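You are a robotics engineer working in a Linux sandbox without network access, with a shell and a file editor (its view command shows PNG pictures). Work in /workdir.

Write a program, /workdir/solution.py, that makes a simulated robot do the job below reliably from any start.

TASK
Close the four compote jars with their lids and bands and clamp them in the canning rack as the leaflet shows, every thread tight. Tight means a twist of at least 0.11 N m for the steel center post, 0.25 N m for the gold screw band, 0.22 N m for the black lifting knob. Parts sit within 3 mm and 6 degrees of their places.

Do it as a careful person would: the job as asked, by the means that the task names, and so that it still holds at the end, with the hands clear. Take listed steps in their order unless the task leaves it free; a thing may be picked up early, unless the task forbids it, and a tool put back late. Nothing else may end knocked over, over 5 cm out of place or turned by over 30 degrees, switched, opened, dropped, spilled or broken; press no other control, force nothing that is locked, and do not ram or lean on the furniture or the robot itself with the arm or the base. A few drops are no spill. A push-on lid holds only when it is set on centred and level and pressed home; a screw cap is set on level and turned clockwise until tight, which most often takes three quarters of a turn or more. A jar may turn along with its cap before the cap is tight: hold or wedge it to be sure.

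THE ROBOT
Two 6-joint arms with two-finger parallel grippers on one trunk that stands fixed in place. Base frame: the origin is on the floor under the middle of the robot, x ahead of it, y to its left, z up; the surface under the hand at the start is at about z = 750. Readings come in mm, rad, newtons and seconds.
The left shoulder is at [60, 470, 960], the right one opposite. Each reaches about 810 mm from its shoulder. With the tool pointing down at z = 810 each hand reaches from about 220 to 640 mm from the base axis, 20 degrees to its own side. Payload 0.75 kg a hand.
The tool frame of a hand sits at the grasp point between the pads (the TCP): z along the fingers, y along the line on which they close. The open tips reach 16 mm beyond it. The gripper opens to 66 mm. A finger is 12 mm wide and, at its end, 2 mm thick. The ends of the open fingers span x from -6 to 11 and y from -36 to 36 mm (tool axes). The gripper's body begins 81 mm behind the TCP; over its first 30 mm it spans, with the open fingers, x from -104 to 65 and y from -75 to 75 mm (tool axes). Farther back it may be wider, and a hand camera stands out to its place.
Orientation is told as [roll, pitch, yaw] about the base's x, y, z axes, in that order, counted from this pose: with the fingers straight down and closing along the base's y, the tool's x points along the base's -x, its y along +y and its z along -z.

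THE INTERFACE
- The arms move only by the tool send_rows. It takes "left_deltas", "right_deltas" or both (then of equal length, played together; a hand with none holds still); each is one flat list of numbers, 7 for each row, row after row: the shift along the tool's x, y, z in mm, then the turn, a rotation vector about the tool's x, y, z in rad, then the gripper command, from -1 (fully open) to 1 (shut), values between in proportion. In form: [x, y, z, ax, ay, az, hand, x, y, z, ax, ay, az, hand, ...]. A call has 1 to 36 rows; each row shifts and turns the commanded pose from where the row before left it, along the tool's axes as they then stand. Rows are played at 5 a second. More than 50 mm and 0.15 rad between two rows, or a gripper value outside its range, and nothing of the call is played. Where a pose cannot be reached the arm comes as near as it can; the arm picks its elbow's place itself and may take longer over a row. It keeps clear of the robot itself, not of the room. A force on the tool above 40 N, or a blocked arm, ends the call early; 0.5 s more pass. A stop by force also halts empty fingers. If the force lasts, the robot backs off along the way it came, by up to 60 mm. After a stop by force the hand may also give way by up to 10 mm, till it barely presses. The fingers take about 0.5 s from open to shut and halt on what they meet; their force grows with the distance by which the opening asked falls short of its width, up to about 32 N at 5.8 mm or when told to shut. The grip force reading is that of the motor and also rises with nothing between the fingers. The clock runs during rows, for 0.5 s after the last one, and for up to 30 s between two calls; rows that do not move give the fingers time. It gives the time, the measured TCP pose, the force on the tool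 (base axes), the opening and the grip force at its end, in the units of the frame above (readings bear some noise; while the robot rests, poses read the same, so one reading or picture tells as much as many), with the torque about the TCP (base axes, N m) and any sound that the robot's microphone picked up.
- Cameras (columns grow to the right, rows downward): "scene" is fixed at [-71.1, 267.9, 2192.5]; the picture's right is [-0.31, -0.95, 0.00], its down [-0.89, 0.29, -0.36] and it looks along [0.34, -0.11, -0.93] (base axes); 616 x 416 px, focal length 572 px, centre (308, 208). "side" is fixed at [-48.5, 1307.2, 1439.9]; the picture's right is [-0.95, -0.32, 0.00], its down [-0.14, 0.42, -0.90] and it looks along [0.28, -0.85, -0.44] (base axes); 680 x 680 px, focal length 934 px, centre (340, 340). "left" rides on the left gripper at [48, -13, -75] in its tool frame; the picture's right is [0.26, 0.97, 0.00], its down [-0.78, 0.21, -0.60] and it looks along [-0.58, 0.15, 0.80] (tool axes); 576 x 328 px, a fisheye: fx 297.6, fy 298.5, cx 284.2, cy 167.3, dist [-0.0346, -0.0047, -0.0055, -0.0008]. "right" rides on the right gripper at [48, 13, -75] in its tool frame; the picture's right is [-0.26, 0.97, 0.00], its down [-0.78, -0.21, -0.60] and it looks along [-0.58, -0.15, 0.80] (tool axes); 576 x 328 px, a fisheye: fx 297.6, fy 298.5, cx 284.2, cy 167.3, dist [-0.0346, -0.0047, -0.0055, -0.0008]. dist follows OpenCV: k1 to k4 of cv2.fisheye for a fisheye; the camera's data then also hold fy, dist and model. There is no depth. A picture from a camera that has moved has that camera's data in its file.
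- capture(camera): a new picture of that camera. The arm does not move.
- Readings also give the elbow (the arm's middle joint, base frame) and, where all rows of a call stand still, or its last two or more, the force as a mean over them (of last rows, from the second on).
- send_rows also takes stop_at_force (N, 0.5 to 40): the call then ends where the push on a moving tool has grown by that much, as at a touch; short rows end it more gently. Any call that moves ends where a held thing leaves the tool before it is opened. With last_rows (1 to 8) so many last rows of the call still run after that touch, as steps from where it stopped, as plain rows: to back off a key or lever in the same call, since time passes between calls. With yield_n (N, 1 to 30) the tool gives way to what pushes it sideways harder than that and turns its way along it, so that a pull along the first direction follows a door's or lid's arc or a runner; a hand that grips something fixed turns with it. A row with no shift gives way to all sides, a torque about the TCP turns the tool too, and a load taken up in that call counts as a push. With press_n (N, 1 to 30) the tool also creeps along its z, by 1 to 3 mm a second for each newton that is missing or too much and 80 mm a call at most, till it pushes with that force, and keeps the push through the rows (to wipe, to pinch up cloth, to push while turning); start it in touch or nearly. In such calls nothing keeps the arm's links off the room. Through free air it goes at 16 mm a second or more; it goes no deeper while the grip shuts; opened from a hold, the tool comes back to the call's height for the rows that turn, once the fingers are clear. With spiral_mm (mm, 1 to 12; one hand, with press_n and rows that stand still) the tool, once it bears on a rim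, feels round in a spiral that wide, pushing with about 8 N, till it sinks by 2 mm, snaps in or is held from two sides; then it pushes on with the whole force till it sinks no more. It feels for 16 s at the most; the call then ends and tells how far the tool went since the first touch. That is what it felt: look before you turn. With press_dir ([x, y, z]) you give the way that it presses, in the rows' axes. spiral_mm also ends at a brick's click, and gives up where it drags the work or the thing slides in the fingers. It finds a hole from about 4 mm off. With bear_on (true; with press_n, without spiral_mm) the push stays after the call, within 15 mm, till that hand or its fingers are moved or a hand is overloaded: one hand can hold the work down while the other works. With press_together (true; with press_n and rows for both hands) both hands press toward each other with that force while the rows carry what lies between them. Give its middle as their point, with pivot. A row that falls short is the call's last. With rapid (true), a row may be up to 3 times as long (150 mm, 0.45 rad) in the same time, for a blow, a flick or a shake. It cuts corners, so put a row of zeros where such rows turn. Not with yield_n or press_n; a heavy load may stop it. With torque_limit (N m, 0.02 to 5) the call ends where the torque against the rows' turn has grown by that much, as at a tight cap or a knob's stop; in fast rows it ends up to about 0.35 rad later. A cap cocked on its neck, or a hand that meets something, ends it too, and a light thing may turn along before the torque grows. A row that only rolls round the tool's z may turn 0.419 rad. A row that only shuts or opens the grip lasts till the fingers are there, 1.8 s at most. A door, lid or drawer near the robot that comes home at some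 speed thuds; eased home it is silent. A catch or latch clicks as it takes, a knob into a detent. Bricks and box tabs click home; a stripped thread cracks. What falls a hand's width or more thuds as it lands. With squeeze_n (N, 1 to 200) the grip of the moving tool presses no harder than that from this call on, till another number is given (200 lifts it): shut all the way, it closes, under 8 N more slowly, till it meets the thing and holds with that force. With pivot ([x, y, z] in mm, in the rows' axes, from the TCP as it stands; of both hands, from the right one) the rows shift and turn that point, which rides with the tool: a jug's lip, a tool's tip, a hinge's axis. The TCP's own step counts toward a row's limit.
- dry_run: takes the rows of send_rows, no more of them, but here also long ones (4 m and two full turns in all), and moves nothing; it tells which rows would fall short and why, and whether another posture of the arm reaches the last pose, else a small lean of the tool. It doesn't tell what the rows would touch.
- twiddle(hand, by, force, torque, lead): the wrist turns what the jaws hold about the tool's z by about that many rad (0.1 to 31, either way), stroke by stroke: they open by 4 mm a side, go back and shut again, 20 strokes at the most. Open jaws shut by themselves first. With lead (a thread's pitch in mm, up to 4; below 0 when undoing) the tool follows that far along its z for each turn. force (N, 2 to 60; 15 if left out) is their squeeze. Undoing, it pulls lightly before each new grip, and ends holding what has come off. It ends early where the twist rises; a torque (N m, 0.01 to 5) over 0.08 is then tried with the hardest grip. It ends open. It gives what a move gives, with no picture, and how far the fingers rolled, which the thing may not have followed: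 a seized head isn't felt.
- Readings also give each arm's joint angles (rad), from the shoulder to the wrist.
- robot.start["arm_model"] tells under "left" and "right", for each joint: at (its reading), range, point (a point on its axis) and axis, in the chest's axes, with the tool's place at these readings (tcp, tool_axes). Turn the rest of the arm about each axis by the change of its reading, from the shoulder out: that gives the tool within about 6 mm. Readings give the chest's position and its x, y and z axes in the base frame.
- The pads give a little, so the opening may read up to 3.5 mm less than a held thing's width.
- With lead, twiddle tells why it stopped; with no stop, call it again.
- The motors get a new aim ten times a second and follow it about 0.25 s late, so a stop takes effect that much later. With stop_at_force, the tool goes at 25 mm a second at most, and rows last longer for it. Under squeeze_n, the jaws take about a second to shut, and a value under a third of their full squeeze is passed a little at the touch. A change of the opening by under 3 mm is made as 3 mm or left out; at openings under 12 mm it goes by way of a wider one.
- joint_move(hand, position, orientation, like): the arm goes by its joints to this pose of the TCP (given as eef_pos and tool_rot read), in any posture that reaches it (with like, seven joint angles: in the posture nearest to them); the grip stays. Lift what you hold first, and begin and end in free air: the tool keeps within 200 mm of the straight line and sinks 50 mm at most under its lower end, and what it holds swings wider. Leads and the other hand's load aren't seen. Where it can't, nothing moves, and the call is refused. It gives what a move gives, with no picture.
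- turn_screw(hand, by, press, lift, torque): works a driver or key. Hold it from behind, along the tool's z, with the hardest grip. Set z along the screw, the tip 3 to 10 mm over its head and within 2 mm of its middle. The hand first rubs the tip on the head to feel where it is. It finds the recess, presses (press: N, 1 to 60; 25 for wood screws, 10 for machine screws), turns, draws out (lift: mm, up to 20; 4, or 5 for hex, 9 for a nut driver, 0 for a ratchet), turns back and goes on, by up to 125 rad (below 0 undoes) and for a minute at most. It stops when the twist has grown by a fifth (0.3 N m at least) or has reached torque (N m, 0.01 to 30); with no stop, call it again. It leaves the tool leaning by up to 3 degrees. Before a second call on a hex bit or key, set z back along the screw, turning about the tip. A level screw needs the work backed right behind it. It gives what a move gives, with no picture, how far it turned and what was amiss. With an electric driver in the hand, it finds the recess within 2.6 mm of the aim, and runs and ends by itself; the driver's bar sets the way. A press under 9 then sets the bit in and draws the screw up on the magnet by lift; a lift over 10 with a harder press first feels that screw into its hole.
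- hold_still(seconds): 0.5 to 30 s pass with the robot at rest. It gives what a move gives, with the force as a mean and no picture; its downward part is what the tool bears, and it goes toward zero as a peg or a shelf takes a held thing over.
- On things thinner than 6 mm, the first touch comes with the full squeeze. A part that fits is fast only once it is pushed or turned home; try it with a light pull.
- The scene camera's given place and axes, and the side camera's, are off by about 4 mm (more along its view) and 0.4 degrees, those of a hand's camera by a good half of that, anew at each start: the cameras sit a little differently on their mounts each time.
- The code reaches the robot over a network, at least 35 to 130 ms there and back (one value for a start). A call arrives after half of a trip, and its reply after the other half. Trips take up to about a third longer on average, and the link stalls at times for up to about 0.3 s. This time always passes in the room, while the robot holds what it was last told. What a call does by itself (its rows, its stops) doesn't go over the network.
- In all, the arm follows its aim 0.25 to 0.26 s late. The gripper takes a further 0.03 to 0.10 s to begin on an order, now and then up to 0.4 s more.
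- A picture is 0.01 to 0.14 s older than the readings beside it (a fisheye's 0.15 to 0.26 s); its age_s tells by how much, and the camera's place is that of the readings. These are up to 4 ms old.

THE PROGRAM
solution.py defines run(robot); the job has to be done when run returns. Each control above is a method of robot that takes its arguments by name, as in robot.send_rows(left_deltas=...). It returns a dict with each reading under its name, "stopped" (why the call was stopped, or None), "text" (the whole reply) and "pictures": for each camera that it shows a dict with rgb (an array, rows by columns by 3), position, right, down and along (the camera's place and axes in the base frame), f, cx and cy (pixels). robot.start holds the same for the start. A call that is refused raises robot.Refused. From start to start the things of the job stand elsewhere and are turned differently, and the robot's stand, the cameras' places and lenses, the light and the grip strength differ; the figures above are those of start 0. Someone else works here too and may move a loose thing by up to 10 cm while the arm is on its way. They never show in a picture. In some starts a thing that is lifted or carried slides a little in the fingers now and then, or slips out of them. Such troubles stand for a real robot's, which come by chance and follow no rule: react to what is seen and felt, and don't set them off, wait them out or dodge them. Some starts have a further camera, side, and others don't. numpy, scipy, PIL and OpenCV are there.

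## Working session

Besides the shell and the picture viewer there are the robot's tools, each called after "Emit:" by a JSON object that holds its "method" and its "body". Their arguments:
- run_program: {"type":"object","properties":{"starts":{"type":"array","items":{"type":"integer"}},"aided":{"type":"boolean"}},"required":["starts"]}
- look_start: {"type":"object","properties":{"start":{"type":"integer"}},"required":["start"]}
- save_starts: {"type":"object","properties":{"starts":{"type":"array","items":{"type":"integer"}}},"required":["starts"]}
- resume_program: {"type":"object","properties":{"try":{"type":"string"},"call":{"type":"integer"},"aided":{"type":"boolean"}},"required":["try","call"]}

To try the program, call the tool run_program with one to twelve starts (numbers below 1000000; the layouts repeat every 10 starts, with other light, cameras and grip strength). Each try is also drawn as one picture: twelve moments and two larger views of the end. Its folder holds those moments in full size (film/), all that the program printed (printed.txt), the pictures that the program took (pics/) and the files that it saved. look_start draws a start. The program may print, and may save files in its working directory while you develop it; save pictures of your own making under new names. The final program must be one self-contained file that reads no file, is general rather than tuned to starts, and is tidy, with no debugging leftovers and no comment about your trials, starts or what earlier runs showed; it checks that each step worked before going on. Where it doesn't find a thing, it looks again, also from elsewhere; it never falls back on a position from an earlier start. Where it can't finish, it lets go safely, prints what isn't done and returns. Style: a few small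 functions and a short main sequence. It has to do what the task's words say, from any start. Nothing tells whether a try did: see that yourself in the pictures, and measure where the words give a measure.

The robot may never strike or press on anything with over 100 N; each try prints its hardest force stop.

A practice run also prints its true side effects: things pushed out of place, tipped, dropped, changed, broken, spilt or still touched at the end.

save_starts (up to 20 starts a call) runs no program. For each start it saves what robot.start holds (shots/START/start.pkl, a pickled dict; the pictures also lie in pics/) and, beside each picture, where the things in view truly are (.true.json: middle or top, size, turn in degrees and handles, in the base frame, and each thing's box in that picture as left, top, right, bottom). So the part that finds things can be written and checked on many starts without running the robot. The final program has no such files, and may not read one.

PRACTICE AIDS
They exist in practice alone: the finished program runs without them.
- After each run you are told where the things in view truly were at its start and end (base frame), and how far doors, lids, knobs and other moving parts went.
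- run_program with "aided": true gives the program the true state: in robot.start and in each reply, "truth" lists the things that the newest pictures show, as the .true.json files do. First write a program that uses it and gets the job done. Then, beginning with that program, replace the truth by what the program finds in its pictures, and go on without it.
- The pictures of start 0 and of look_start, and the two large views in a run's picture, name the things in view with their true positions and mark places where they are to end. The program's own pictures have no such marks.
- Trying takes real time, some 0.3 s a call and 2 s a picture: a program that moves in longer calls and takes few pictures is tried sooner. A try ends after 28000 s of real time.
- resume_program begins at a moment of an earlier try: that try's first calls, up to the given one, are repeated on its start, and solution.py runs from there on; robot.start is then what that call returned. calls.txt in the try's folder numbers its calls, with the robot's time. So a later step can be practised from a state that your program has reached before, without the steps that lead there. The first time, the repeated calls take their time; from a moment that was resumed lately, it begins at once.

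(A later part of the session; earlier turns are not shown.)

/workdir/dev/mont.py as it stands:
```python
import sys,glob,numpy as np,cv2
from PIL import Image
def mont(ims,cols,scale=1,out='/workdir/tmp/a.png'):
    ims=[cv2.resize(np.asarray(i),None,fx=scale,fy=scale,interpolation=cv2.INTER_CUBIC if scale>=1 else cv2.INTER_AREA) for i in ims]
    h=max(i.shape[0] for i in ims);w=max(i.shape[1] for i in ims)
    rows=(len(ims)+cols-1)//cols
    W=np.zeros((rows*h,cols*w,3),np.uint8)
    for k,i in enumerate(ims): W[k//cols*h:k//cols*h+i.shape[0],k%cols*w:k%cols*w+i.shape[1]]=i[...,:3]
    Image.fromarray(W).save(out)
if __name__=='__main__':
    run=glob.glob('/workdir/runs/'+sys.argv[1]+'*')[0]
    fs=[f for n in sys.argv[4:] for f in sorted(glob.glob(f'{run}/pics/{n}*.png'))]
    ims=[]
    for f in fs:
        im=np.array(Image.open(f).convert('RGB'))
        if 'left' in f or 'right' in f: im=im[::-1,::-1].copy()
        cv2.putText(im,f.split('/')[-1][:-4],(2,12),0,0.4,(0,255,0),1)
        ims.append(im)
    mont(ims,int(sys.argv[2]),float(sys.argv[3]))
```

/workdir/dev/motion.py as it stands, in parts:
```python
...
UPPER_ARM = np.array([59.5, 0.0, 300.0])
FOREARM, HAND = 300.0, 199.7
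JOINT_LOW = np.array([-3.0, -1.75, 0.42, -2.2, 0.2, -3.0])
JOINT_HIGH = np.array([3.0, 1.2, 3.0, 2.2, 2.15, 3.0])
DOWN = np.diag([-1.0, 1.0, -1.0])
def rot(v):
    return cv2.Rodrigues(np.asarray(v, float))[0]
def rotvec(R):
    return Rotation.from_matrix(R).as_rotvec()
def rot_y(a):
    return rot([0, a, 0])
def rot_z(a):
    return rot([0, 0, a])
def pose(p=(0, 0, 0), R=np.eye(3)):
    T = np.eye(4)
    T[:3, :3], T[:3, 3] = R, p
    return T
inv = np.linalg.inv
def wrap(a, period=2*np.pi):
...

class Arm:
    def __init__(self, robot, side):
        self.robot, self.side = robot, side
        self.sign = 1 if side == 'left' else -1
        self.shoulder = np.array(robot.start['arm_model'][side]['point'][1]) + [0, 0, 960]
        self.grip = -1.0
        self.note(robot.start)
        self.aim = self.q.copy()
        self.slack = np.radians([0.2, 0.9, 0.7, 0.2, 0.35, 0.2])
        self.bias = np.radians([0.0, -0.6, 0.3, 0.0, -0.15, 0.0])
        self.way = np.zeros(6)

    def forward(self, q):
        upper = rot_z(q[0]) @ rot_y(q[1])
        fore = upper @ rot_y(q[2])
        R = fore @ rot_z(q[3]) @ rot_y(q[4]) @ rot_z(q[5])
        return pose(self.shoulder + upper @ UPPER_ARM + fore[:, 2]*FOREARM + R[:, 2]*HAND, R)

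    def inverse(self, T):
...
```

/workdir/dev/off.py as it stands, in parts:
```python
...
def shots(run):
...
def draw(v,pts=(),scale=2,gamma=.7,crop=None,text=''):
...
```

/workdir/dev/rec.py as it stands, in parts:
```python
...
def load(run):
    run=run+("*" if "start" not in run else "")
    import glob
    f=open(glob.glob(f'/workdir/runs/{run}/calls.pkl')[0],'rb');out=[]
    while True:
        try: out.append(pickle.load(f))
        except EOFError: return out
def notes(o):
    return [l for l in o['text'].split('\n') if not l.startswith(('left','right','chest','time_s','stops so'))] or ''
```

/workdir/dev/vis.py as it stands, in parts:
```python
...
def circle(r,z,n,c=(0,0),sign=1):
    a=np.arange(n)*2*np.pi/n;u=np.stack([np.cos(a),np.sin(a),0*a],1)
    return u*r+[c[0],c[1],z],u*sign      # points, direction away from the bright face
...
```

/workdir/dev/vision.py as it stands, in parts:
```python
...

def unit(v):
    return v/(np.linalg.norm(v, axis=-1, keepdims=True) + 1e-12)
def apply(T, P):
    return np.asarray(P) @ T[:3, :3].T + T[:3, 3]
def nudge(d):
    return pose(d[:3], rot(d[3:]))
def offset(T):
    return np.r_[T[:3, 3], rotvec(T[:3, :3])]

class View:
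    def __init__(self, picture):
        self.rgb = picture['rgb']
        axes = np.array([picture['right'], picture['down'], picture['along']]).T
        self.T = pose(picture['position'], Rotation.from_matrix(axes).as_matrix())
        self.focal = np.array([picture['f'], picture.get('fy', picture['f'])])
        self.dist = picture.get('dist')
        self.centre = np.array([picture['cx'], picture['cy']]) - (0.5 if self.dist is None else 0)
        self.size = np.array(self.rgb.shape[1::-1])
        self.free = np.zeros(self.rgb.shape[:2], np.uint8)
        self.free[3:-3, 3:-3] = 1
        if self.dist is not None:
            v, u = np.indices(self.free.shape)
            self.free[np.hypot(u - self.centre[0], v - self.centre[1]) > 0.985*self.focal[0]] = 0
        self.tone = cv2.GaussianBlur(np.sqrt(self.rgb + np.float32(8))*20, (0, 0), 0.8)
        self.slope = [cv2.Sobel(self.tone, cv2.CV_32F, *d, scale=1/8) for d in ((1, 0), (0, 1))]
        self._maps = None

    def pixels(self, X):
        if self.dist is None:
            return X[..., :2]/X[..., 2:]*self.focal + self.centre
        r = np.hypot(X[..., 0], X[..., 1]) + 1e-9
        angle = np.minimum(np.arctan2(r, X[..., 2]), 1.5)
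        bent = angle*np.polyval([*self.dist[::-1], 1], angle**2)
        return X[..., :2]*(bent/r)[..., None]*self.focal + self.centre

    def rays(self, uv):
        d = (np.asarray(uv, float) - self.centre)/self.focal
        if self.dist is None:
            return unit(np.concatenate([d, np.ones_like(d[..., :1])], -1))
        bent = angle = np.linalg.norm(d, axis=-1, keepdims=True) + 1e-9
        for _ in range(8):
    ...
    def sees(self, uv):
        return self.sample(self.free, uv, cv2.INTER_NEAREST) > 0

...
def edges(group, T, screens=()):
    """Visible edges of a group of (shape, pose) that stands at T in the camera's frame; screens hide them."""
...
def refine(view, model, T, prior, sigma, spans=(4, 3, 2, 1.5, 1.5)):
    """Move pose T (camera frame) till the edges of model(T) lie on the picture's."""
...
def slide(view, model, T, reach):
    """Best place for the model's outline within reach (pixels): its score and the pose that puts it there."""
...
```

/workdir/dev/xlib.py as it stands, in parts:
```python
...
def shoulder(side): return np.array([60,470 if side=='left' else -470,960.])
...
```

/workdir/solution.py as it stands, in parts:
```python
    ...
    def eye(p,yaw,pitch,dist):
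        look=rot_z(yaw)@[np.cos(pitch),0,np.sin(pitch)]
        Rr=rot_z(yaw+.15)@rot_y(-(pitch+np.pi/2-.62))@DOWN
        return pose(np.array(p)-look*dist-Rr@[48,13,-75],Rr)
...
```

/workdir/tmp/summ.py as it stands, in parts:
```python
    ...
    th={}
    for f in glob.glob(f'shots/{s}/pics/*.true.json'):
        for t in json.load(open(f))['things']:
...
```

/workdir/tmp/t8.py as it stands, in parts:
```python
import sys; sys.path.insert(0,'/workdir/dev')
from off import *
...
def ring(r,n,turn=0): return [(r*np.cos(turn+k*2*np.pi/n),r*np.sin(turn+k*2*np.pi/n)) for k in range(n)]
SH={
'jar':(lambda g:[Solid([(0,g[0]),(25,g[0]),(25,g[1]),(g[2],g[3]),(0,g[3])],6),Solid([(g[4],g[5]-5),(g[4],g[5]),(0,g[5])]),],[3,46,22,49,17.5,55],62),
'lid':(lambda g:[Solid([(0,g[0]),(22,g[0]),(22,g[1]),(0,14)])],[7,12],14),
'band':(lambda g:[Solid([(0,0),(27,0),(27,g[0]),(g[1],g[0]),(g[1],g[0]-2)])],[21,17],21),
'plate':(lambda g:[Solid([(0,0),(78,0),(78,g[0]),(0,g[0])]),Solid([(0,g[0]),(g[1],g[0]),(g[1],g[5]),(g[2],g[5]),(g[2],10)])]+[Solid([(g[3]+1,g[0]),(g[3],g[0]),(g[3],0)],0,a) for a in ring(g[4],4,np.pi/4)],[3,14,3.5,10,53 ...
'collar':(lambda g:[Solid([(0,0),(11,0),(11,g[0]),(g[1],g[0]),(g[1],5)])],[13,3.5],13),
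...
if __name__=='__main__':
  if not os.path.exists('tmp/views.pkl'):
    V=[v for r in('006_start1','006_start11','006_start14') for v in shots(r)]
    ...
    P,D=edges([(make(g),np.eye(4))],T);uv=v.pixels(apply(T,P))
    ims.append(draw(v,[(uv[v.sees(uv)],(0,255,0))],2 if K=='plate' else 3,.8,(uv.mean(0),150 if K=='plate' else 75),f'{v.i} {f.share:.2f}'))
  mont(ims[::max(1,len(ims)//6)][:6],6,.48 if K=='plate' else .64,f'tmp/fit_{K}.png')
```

View /workdir/tmp/a.png

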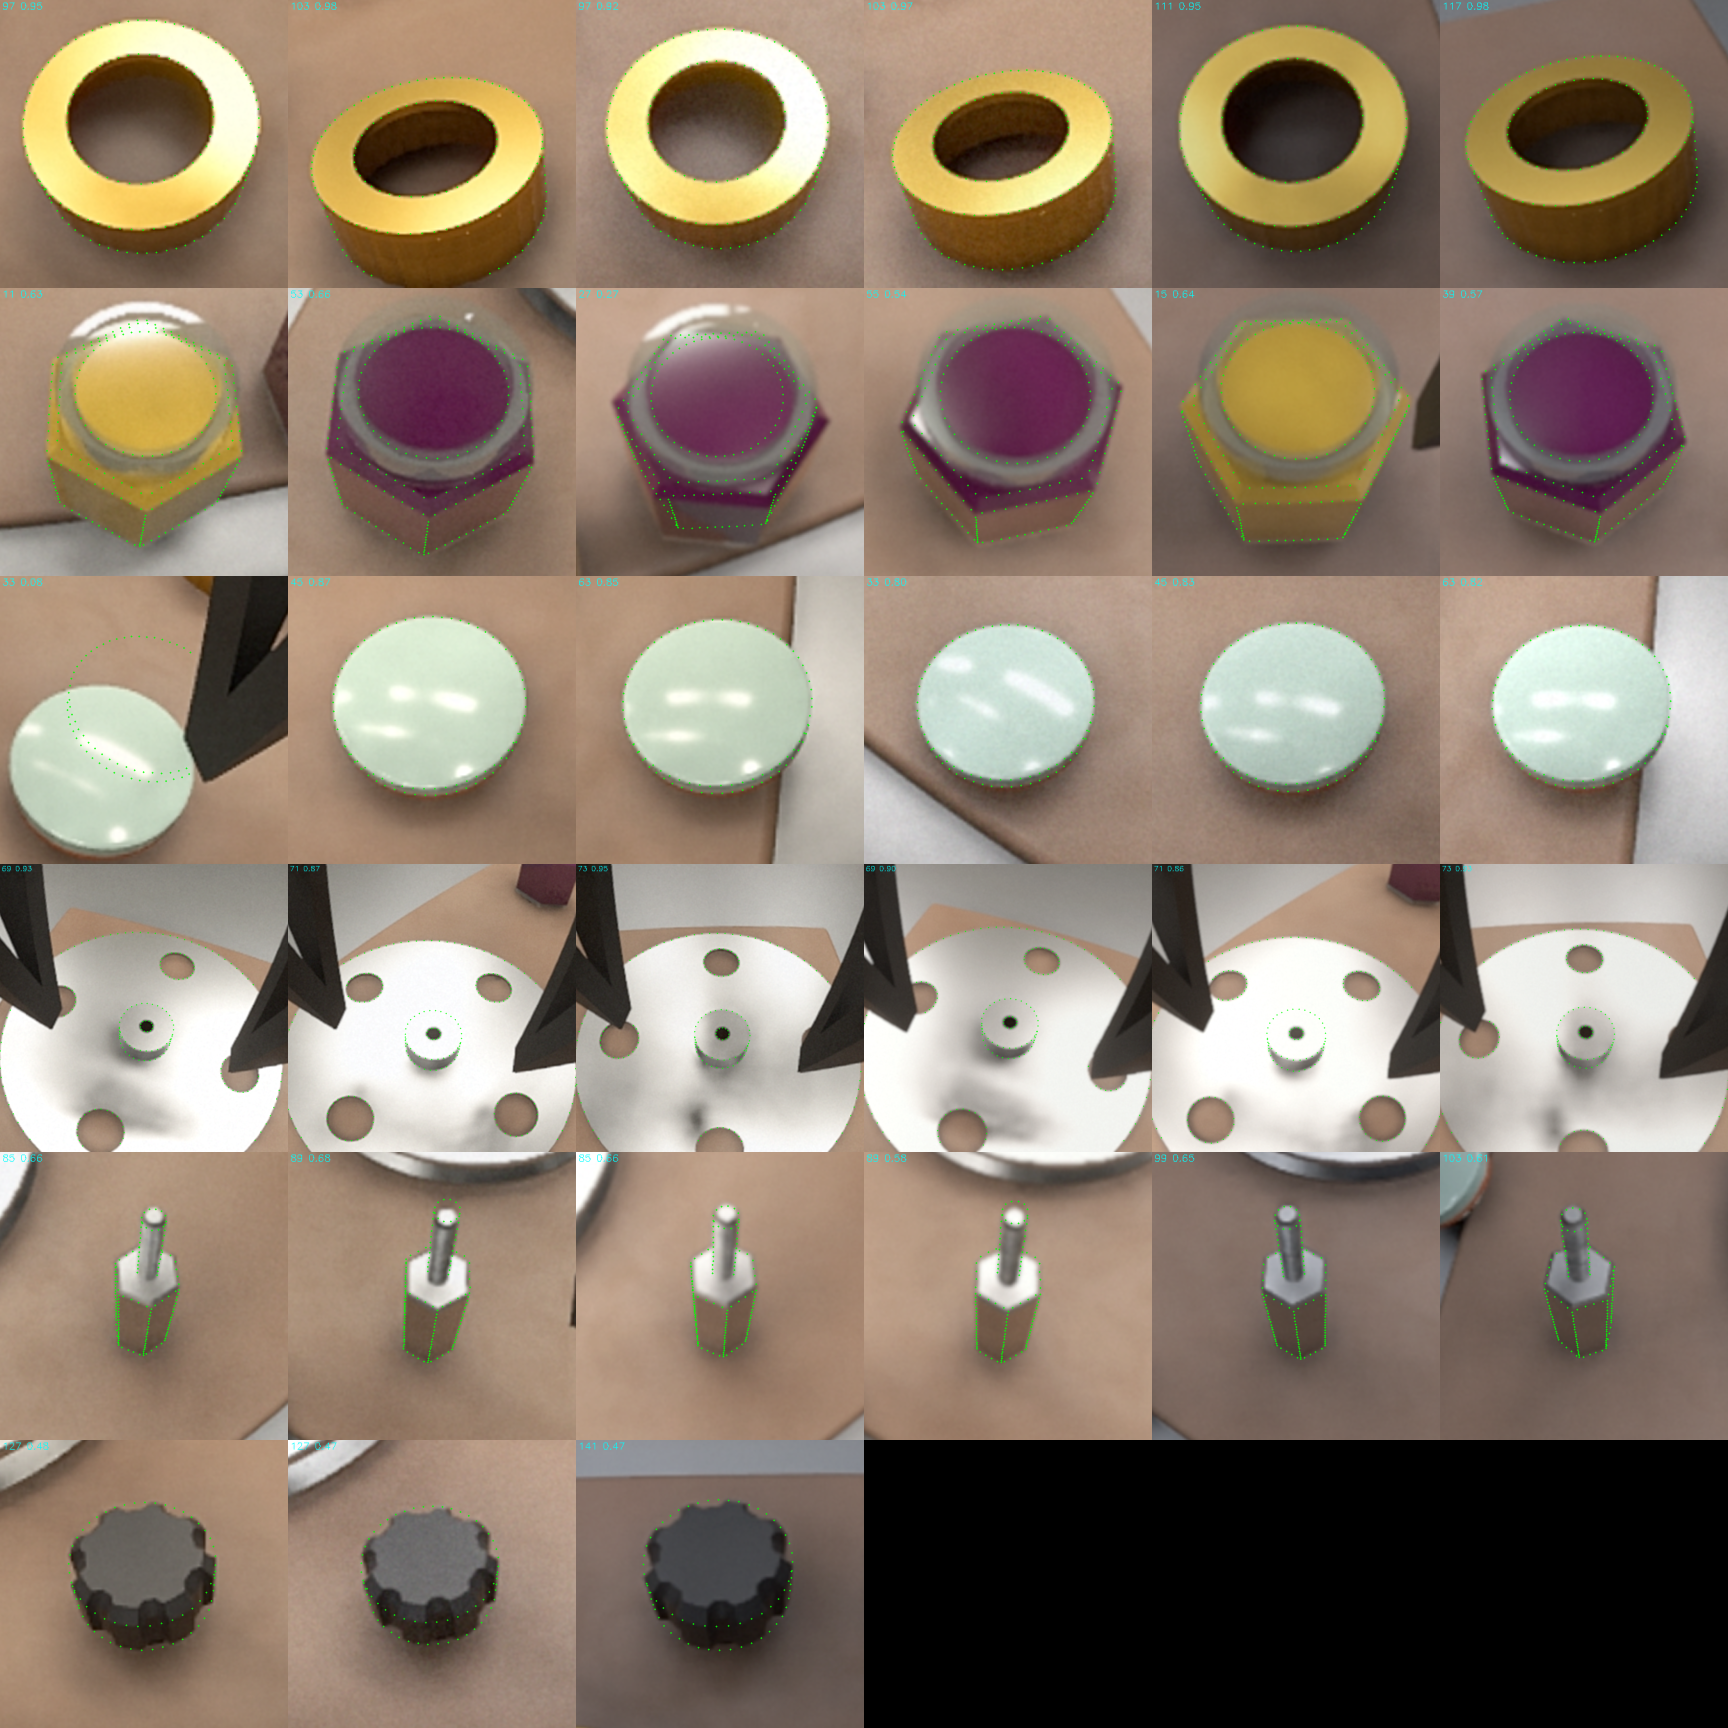

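```bash
cd /workdir
python3 - <<'E'
import sys,json,glob; sys.path.insert(0,'dev'); sys.path.insert(0,'tmp')
from mont import *
ims=[]
col=dict(jar=(200,0,200),lid=(0,170,90),band=(220,160,0),plate=(120,120,120),collar=(255,0,0),post=(0,0,255),knob=(0,0,0))
rad=dict(jar=29,lid=22,band=27,plate=78,collar=11,post=10,knob=17)
def kind(name):
    for k in('lid','band','plate','collar','post','knob','jar'):
        if k in name: return k
for s in range(10):
    th={}
    for f in glob.glob(f'shots/{s}/pics/*.true.json')+glob.glob(f'shots/{s+10}/pics/*.true.json'):
        d=json.load(open(f)); d=d if isinstance(d,list) else d.get('things',d)
        for t in d: th[(t['name'],round(t['centre'][0]/8),round(t['centre'][1]/8))]=t
    im=np.full((560,1200,3),255,np.uint8);P=lambda x,y:(int(680-y),int(740-x))
    for sy in(470,-470): cv2.circle(im,P(60,sy),585,(180,180,255),2)
    for t in th.values():
        k=kind(t['name']);c=t['centre'];cv2.circle(im,P(*c[:2]),rad[k],col[k],-1 if t['tilt']>3 else 3)
        if t['tilt']<=3 and t['foot_top_z'][0]<758: cv2.putText(im,'T',P(c[0]-10,c[1]+10),0,1,(0,0,0),3)
        if k=='post': cv2.circle(im,P(c[0]+142,c[1]+60),85,(0,0,255),3)
    cv2.putText(im,str(s),(10,50),0,2,(0,0,0),4);cv2.rectangle(im,(0,0),(1199,559),(0,0,0),3);ims.append(im)
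mont(ims,3,.45)
E
cat > tmp/t9.py <<'E'
import sys; sys.path.insert(0,'/workdir/dev'); sys.path.insert(0,'/workdir/tmp')
from t8 import *
V=pickle.load(open('tmp/views.pkl','rb'))
G=dict(jar=[4.5,45.5,22.2,48.5,17.7,55],lid=[7.1,12],band=[20.3,16.7],plate=[3,13,3.1,10.75,53.3,15],post=[59.6,3,96])
obs={}
for v in V:
    K=kind(v.tag)
    if K not in G or 'start11' in v.run: continue
    make,_,H=SH[K];g=G[K]
    v.tone=cv2.GaussianBlur(np.sqrt(v.rgb+np.float32(8))*20,(0,0),.8);v.slope=[cv2.Sobel(v.tone,cv2.CV_32F,*d,scale=1/8) for d in((1,0),(0,1))]
    t=min((t for t in v.truth if kind(t['name'])==K),key=lambda t:np.linalg.norm(np.array(t['centre'])-apply(v.tool,[0,0,60])))
    if t['tilt']>3: continue
    W=pose(np.array(t['centre'])-[0,0,H/2],rot_z(np.radians(t['yaw']+(30 if K=='post' else 0))));T0=inv(v.T)@W
    model=lambda T:edges([(make(g),np.eye(4))],T)
    s,T=max((slide(v,model,pose(T0[:3,3]*k,T0[:3,:3]),45) for k in(.97,1,1.03)),key=lambda s:s[0])
    f=refine(v,model,T,T,[6,6,6,.1,.1,.1],(5,4,3,2,1.5,1.5))
    if f.share>.5 and np.linalg.norm((v.T@f.T-W)[:3,3])<16: obs.setdefault((v.run,v.side),[]).append((v,f,W,K))
for (run,side),O in obs.items():
    class R: start=load(run)[0][2]
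    a=Arm(R,side)
    def res(x,show=False):
        out=[]
        for v,f,W,K in O:
            E=a.forward(a.inverse(v.tool)+x[:6])@nudge(np.r_[x[6:9],0,0,0])@v.mount@f.T
            d=np.r_[E[:3,3]-W[:3,3],np.degrees(rotvec(E[:3,:3]@W[:3,:3].T))]
            if K in('lid','band'): d[5]=0
            if show: print('   ',v.tag[-12:].rjust(12),W[:2,3],d)
            out.append(d/np.hypot([.7,.7,.7,.2,.2,.5],np.r_[f.spread[:3],np.degrees(f.spread[3:])]))
        return np.r_[np.ravel(out),x[:6]/.05,x[6:9]/1.5]
    r=least_squares(res,np.zeros(9),loss='soft_l1',x_scale=[.01]*6+[1]*3);print(run,side,np.degrees(r.x[:6]),r.x[6:]);res(r.x,True)
E
python3 tmp/t9.py
```

```text
006_start1 left [ 1.07 -0.59  0.93 -3.15 -1.28 -1.94] [-0.16  0.01 -0.04]
     compote jar [297. 263.] [ 0.48  1.29 -1.91  0.17 -0.15 -0.77]
     compote jar [291. 468.] [-1.81 -2.06 -1.47 -0.04  0.32 -0.61]
     compote jar [540. 270.] [ 0.81 -0.72  0.3  -0.3   0.04 -0.19]
     compote jar [540. 270.] [ 0.93 -0.47  0.44  0.02  0.12 -0.28]
     compote jar [540. 270.] [ 2.36 -0.36  0.39  0.11 -0.13 -0.11]
    pote jar low [540. 270.] [-0.67  0.83 -0.8   0.41  0.77  0.1 ]
    d-down plate [521. 460.] [ 0.1  -1.21  0.07  0.01  0.15  5.11]
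    d-down plate [521. 460.] [ 0.13 -1.82  0.22  0.03  0.18  3.11]
    d-down plate [521. 460.] [-0.07 -0.69 -0.08  0.14 -0.06  3.33]
     center post [328.  70.] [ 0.69  1.86  2.15  0.31  0.64 -0.78]
     center post [328.  70.] [ 2.53  0.09 -1.12 -0.05  0.23  0.42]
     center post [328.  70.] [ 1.89 -0.11  3.25 -0.73  0.99 -0.22]
006_start1 right [-0.84 -0.59  0.99  2.99 -1.35 -0.45] [-0.22 -0.3   0.73]
    lass jar lid [ 542. -189.] [0.03 1.05 0.82 0.17 0.28 0.  ]
    lass jar lid [ 502. -273.] [-0.81  0.55  1.15 -0.39  0.36  0.  ]
    d screw band [421. -92.] [ 0.43 -0.06 -0.47 -0.12 -0.11  0.  ]
    d screw band [421. -92.] [ 0.56  0.11  0.09 -0.18 -0.13  0.  ]
    d screw band [421. -92.] [ 0.65  0.38 -0.12 -0.01  0.27  0.  ]
    rew band low [421. -92.] [-0.03 -0.46 -0.37 -0.15  0.33  0.  ]
    d screw band [ 418. -176.] [ 0.21 -0.07 -0.06 -0.1  -0.11  0.  ]
    d screw band [ 363. -271.] [-0.48 -0.17 -0.2   0.   -0.18  0.  ]
006_start14 left [ 0.09  1.37 -1.63  1.18  2.57  3.61] [ 0.21  0.62 -3.43]
     compote jar [488. 130.] [-1.35  1.12  0.29  0.61  0.11 -1.01]
     compote jar [488. 130.] [-2.04  0.54  0.3   0.16 -0.24  0.36]
    pote jar low [488. 130.] [-0.3  -0.72  0.91  0.   -0.26 -0.23]
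     compote jar [428. 214.] [ 0.06 -2.26  0.64 -1.44  0.5  -0.03]
     compote jar [428. 214.] [ 0.43 -1.18 -0.19  0.24  0.04  0.21]
     compote jar [428. 214.] [ 0.13 -0.56  0.75  0.25 -0.42  0.44]
    pote jar low [428. 214.] [ 0.49 -1.53  1.7   0.2  -0.13  0.1 ]
     compote jar [377. 107.] [-0.2  -3.03  0.4  -0.37 -0.62  0.32]
    d-down plate [549. 342.] [-0.53  2.93 -1.66 -0.16 -0.14  0.03]
    d-down plate [549. 342.] [-0.97  2.52 -1.91 -0.08  0.07 -0.02]
    d-down plate [549. 342.] [-1.54  3.11 -1.38  0.21 -0.28  0.05]
    wn plate low [549. 342.] [ 0.01  1.81 -0.91 -0.17 -0.06 -3.33]
006_start14 right [-0.32 -0.08  0.31  0.93 -0.43  3.19] [-0.53 -0.29  0.11]
    lass jar lid [ 461. -179.] [-0.18  0.01  0.58 -0.04  0.04  0.  ]
    lass jar lid [ 347. -405.] [-0.5   0.36  0.8   0.19 -0.08  0.  ]
     center post [378. -80.] [-0.29 -0.31  0.07  0.19 -0.02  1.63]
     center post [378. -80.] [ 0.04  0.06 -1.03  0.01 -0.05  0.05]
     center post [378. -80.] [ 0.67 -0.31 -0.17  0.55  0.42  0.46]
    ter post low [378. -80.] [ 0.44  0.43 -4.1  -2.43  2.74 -4.29]
    d screw band [ 547. -388.] [ 0.01 -0.06 -0.04 -0.16 -0.07  0.  ]
    d screw band [ 547. -388.] [-0.25 -0.33 -0.24 -0.3   0.32  0.  ]
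    d screw band [ 547. -388.] [ 0.19  0.25  0.1  -0.09 -0.07  0.  ]
    rew band low [ 547. -388.] [-0.04  0.3   0.16 -0.13  0.23  0.  ]
    d screw band [ 452. -274.] [ 0.2   0.19 -0.31  0.12 -0.1   0.  ]
    d screw band [ 455. -354.] [-0.14 -0.1   0.22  0.13 -0.07  0.  ]
    d screw band [ 544. -257.] [ 0.38  0.16  0.01  0.   -0.07  0.  ]
```

View /workdir/tmp/a.png

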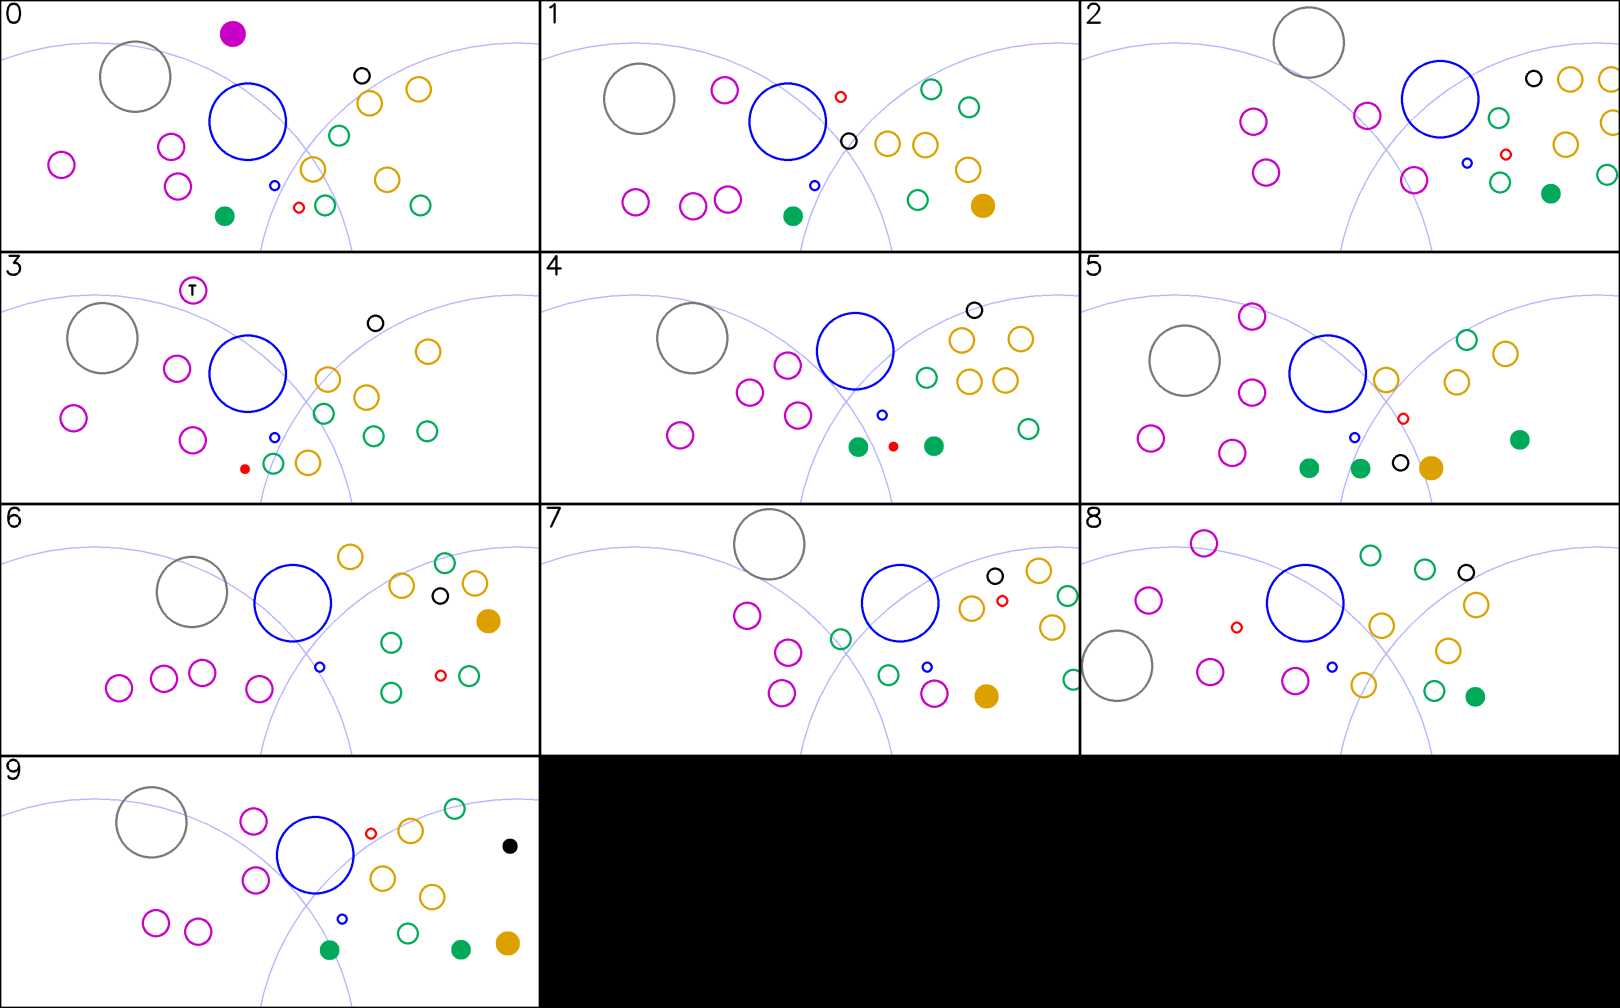

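```bash
cd /workdir
cat > tmp/t10.py <<'E'
import sys; sys.path.insert(0,'/workdir/dev'); sys.path.insert(0,'/workdir/tmp')
from t8 import *
make=lambda g:[Solid([(0,0),(85,0),(85,g[0]),(0,g[0])]),Solid([(3,g[3]),(3,g[4]),(0,g[4])])]+[Solid([(g[1]+1,g[0]),(g[1],g[0]),(g[1],g[0]-2)],6,a) for a in [(0,0)]*0]+[Solid([(g[1]+1,g[0]),(g[1],g[0]),(g[1],g[0]-2)],6,a,k*np.pi/2) for k,a in enumerate(ring(g[2],4))]
g=np.array([20,27.25,53.2,20,28.])
ims=[]
for run,c in (('007',(520,180)),('006_start1',(470,130)),('006_start14',(520,-20))):
  for v in shots(run):
    W=pose([*c,762]);T0=inv(v.T)@W
    model=lambda T:edges([(make(g),np.eye(4))],T)
    P,D=model(T0);uv=v.pixels(apply(T0,P))
    if v.sees(uv).mean()<.55 or np.linalg.norm(T0[:3,3])>260: continue
    s,T=max((slide(v,model,T0@pose(R=rot_z(a)),30) for a in(-.07,0,.07)),key=lambda s:s[0])
    f=refine(v,model,T,T,[6,6,6,.05,.05,.1],(5,4,3,2,1.5,1.5));print(run,v.i,s,f.share,f.count,(v.T@f.T)[:3,3],f.spread[:3])
    P,D=model(f.T);uv=v.pixels(apply(f.T,P))
    if f.share>.4: ims.append(draw(v,[(uv[v.sees(uv)],(255,0,0))],3,1.3,(uv.mean(0),100),f'{v.i} {f.share:.2f}'))
mont(ims[::max(1,len(ims)//6)][:6],3,.9)
E
python3 tmp/t10.py
```

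```text
007 47 0.3701741989344767 0.49321266968325794 109 [522.11 172.04 752.44] [0.77 1.45 0.66]
007 73 0.397513207588487 0.48325358851674644 101 [522.72 173.18 753.11] [0.84 1.61 0.75]
007 99 0.3612417923776727 0.5155555555555555 116 [521.31 171.67 751.81] [0.8  1.48 0.67]
007 125 0.3811926090673649 0.529126213592233 109 [523.26 171.77 751.93] [0.91 1.62 0.77]
007 191 0.366056568615068 0.4827586206896552 126 [523.38 173.36 753.63] [0.62 1.21 0.43]
006_start1 127 0.4192297531783215 0.4857142857142857 153 [464.98 124.19 755.36] [0.31 0.44 0.32]
```

View /workdir/tmp/a.png

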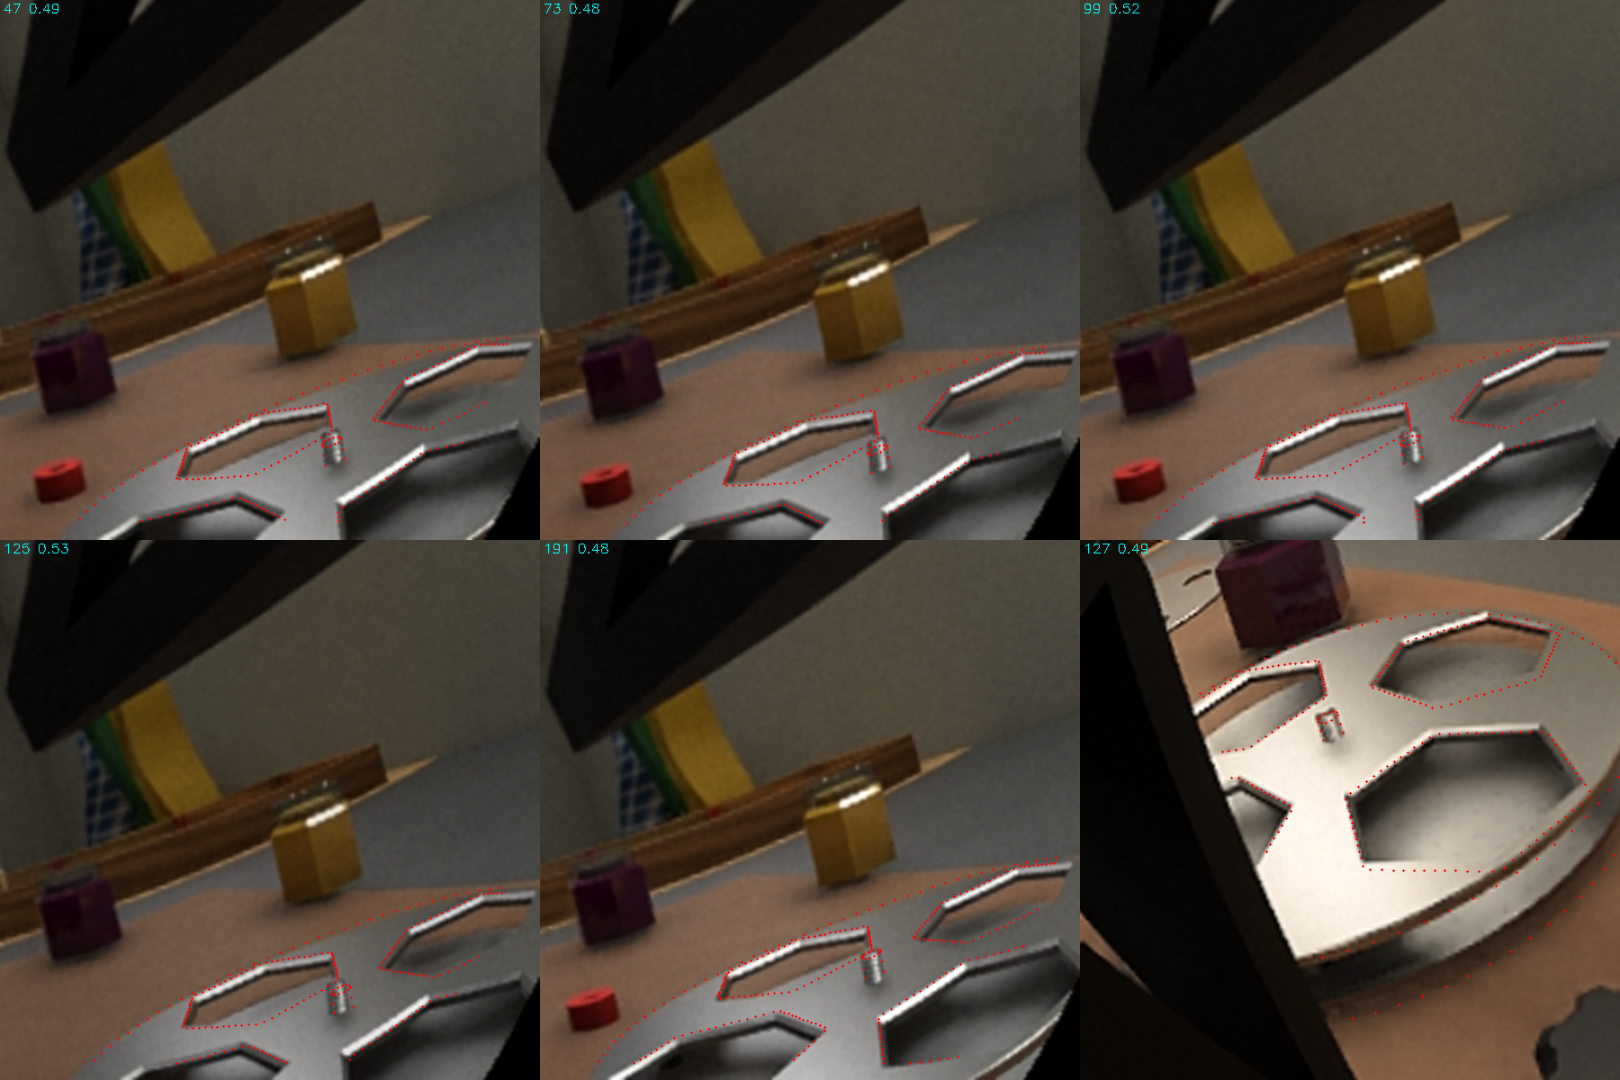

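```bash
cd /workdir; cp dev/motion.py dev/motion_old.py; python3 - <<'E'
s=open('dev/motion.py').read()
s=s[:s.index('class Arm')].replace('JOINT_LOW = np.array([-3.0, -1.75, 0.42, -2.2, 0.2, -3.0])','JOINT_LOW = np.array([-2.9, -1.7, 0.42, -2.2, 0.25, -2.92])').replace('JOINT_HIGH = np.array([3.0, 1.2, 3.0, 2.2, 2.15, 3.0])','JOINT_HIGH = np.array([2.9, 1.15, 2.95, 2.2, 2.12, 2.92])').replace('FOREARM, HAND = 300.0, 199.7','FOREARM, HAND, REACH = 300.0, 199.7, 597.0')
s+='''def unit(v):
    return v/(norm(v, axis=-1, keepdims=True) + 1e-12)
def apply(T, P):
    return np.asarray(P) @ T[:3, :3].T + T[:3, 3]
def nudge(d):
    return pose(d[:3], rot(d[3:]))
def offset(T):
    return np.r_[T[:3, 3], rotvec(T[:3, :3])]
def lift(T, height):
    return pose([0, 0, height]) @ T
def swing(a, b):
    """Rotation vector that takes direction a to direction b."""
    axis = np.cross(a, b)
    return unit(axis)*np.arctan2(norm(axis), np.dot(a, b))

class Arm:
    """One arm, steered joint by joint so that sag and friction can be made up for."""

    def __init__(self, robot, side):
        self.robot, self.side = robot, side
        chest = np.array(robot.start['chest position'])
        self.shoulder = chest + robot.start['arm_model'][side]['point'][1]
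        self.error = np.zeros(6)
        self.lead = np.radians([[-0.2, -1.5, -0.4, -0.2, -0.5, -0.2], [0.2, 0.3, 0.9, 0.2, 0.2, 0.2]])
        self.grip, self.aim = -1.0, None
        self.note(robot.start)

    def forearm(self, q):
        upper = rot_z(q[0]) @ rot_y(q[1])
        R = upper @ rot_y(q[2])
        return R, self.shoulder + upper @ UPPER_ARM + R[:, 2]*FOREARM

    def forward(self, q):
        R, wrist = self.forearm(q)
        R = R @ rot_z(q[3]) @ rot_y(q[4]) @ rot_z(q[5])
        return pose(wrist + R[:, 2]*HAND, R)

    def with_wrist(self, q, R):
        M = self.forearm(q)[0].T @ R
        return np.r_[q[:3], np.arctan2(M[1, 2], M[0, 2]), np.arccos(M[2, 2]), np.arctan2(M[2, 1], -M[2, 0])]

    def inverse(self, T):
        w = T[:3, 3] - T[:3, 2]*HAND - self.shoulder
        a, crook = norm(UPPER_ARM), np.arctan2(UPPER_ARM[0], UPPER_ARM[2])
        bend = np.arccos(np.clip((w @ w - a*a - FOREARM**2)/(2*a*FOREARM), -1, 1))
        tip = np.arctan2(norm(w[:2]), w[2]) - np.arctan2(FOREARM*np.sin(bend), a + FOREARM*np.cos(bend))
        return self.with_wrist([np.arctan2(w[1], w[0]), tip - crook, bend + crook], T[:3, :3])

    def allows(self, T):
        q = self.inverse(T)
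        return bool(np.all(q > JOINT_LOW) and np.all(q < JOINT_HIGH))

    def within_reach(self, T):
        """The pose, leant outward as far as it takes to reach it."""
        d = T[:3, 3] - self.shoulder
        turn = swing(T[:3, 2], d)
        most = np.arccos(np.clip((d @ d + HAND**2 - REACH**2)/(2*HAND*norm(d)), -1, 1))
        return pose(T[:3, 3], rot(unit(turn)*max(norm(turn) - most, 0)) @ T[:3, :3])

    def upright(self, p, spin=0.0):
        """Fingers down at p; with no spin the camera is on the side of the shoulder."""
        d = np.asarray(p) - self.shoulder
        return pose(p, rot_z(np.arctan2(d[1], d[0]) + spin) @ DOWN)

    def note(self, reply):
        get = lambda name: reply[f'{self.side}_{name}']
        self.reply = reply
        self.read = self.inverse(pose(get('eef_pos'), Rotation.from_euler('xyz', get('tool_rot')).as_matrix() @ DOWN))
        self.gap, self.force, self.moment = get('finger_gap'), np.array(get('force')), np.array(get('moment'))

    @property
    def tool(self):
        return self.forward(self.read + self.error)

    def play(self, aims, rest=1, **options):
        """Send joint aims as rows; False if the robot stopped on the way."""
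        if self.aim is None:
            self.aim, T = self.read, self.forward(self.read)
            self.note(self.robot.joint_move(hand=self.side, position=T[:3, 3].tolist(), like=self.reply[self.side + '_joint angles'],
                                            orientation=Rotation.from_matrix(T[:3, :3] @ DOWN).as_euler('xyz').tolist()))
        rows = []
        for aim in aims:
            D = offset(inv(self.forward(self.aim)) @ self.forward(aim))
            rolls_only = np.array_equal(aim[:5], self.aim[:5])
            n = int(1 + max(norm(D[:3])/42, 0 if rolls_only else norm(D[3:])/0.13, np.abs(aim - self.aim).max()/0.3))
            poses = [self.forward(q) for q in np.linspace(self.aim, aim, n + 1)]
            rows += [[*offset(inv(A) @ B), self.grip] for A, B in zip(poses, poses[1:])]
            self.aim = aim
        rows += [[0.0]*6 + [self.grip]]*rest
        for i in range(0, len(rows), 36):
            self.note(self.robot.send_rows(**{self.side + '_deltas': np.ravel(rows[i:i + 36]).tolist()}, **options))
            if self.reply['stopped']:
                self.aim = None
                return False
        return True

    def follow(self, path, free=True, **options):
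        """Go through joint targets, each joint led by its friction; in free air that lead is learnt."""
        aim = self.read if self.aim is None else self.aim
        aims, last, way, joints = [], self.read + self.error, np.full(6, -1), np.arange(6)
        for q in path:
            moves = np.abs(q - last) > 6e-4
            way, last = np.where(moves, q > last, way), np.where(moves, q, last)
            aim = np.where(moves, q - self.error + self.lead[way, joints], aim)
            aims.append(aim)
        if not self.play(aims, **options):
            return False
        if free:
            moved = joints[way >= 0]
            self.lead[way[moved], moved] = (self.aim - self.read)[moved].clip(-0.06, 0.06)
        return True

    def line(self, A, B, step=30):
        """Poses from A to B, straight but for the swing about the shoulder."""
        def split(T):
            d = T[:3, 3] - self.shoulder
            azimuth = np.arctan2(d[1], d[0])
            R = rot_z(-azimuth) @ T[:3, :3] @ DOWN
            lean = swing([0, 0, 1], R[:, 2])
            return np.array([azimuth, norm(d[:2]), d[2], lean[0], lean[1], rotvec(rot(-lean) @ R)[2]])
        a, b = split(A), split(B)
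        n = int(1 + max(norm(B[:3, 3] - A[:3, 3])/step, norm(b[3:] - a[3:])/0.11))
        return [self.within_reach(pose(self.shoulder + rot_z(c[0]) @ [c[1], 0, c[2]],
                                       rot_z(c[0]) @ rot([c[3], c[4], 0]) @ rot_z(c[5]) @ DOWN))
                for c in np.linspace(a, b, n + 1)[1:]]

    def go(self, *stops, step=30):
        poses = [T for A, B in zip((self.tool, *stops), stops) for T in self.line(A, B, step)]
        return self.follow([self.inverse(T).clip(JOINT_LOW, JOINT_HIGH) for T in poses])

    def step(self, T, depth, **options):
        """A short move for the point at depth along the tool; the wrist makes up for the stiffer joints."""
        now, T = self.read + self.error, self.within_reach(T)
        q = self.inverse(T)
        q[:3] = np.where(np.abs(q - now)[:3] > [0.004, 0.002, 0.005], q[:3], now[:3])
        q = self.with_wrist(q, rot(swing(T[:3, 2], apply(T, [0, 0, depth]) - self.forearm(q)[1])) @ T[:3, :3])
        n = int(1 + norm(T[:3, 3] - self.tool[:3, 3])/6)
        return self.follow(np.linspace(now, q.clip(JOINT_LOW - 0.05, JOINT_HIGH + 0.05), n + 1)[1:], **options)

    def settle(self, T, depth=12.0, within=0.4):
        """Repeat short moves till the point at depth along the tool is where it is at T."""
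        T = self.within_reach(T)
        for _ in range(8):
            D = inv(T) @ self.tool
            miss = apply(D, [0, 0, depth]) - [0, 0, depth]
            if norm(miss[:2]) < within and abs(miss[2]) < 1 + within and norm(offset(D)[3:]) < 0.02:
                return True
            if not self.step(T, depth):
                break
        return False

    def set_grip(self, command, **options):
        self.grip = command
        return self.play([], rest=3, **options)
'''
s=s.replace('inv = np.linalg.inv','inv, norm = np.linalg.inv, np.linalg.norm')
open('dev/motion.py','w').write(s)
v=open('dev/vision.py').read()
v=v[:v.index('def unit')]+v[v.index('class View'):]
v=v.replace('np.linalg.norm','norm')
open('dev/vision.py','w').write(v)
import pickle
st=pickle.load(open('shots/0/start.pkl','rb'));print(st.keys()); print(st['arm_model']['left']['point'][1])
E
```

```text
dict_keys(['stopped', 'text', 'time_s', 'left_eef_pos', 'left_tool_rot', 'left_force', 'left_moment', 'left_finger_gap', 'left_finger_force', 'left_joint angles', 'left_elbow', 'right_eef_pos', 'right_tool_rot', 'right_force', 'right_moment', 'right_finger_gap', 'right_finger_force', 'right_joint angles', 'right_elbow', 'chest position', 'chest axes', 'pictures', 'arm_model'])
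[60.0, 470.0, 0.0]
```

```bash
cd /workdir; cat > solution.py <<'E'
import sys; sys.path.insert(0,'/workdir/dev')
from parts import *; from rec import *
def run(robot):
    robot=Rec(robot)
    arms=[Arm(robot,s) for s in('left','right')]
    post=[t for t in robot.start['truth'] if 'post' in t['name']][0]['centre']
    c=np.array([post[0]+142,post[1]+60,900.])
    def log(a,T,tag): robot.log(tag,a.side[0],T[:3,3],'err',a.tool[:3,3]-a.within_reach(T)[:3,3],'lead',np.degrees(a.lead).ravel(),a.gap,a.force,notes(a.reply))
    def shot(a,tag):
        robot.extra['tag']=tag; return robot.capture(camera=a.side)
    def park(a): a.go(a.upright([300,620*np.sign(a.shoulder[1]),1050]),step=40)
    for a in arms: park(a)
    robot.capture(camera='scene')
    for a in arms:
        d=(c-a.shoulder)*[1,1,0]
        for back,z,spin in((0,930,0),(20,890,1.2),(20,890,-1.2),(70,890,0),(-10,890,2.4)):
            p=a.shoulder*[1,1,0]+unit(d)*(min(norm(d),660)-back)+[0,0,z]
            T=a.upright(p,spin);a.go(T);log(a,T,'go');ok=a.settle(T);log(a,T,f'settle {ok}');shot(a,'rack')
        park(a)
    if abs(c[1]-30)<5:
        a=arms[0];p=c*[1,1,0]+[0,0,850];u=unit((c-a.shoulder)*[1,1,0])
        p0=np.array([c[0]-53,c[1],0])
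        a.go(a.upright(p0+[0,0,930]));a.set_grip(1);T=a.upright(p0+[0,0,830]);a.go(T);a.settle(T);shot(a,'pre')
        T=a.upright(p0+[0,0,787]);a.go(T,step=8);log(a,T,'in')
        for k in range(1,7):
            T=a.upright(p0+[0,0,787]+np.array([-85,75,0])*k/5)
            a.follow([a.inverse(x) for x in a.line(a.tool,T,8)],free=False);log(a,T,'drag')
        shot(a,'dragged')
        a.go(lift(a.tool,100));a.set_grip(-1);park(a);robot.capture(camera='scene')
E
```

```text
(no output)
```

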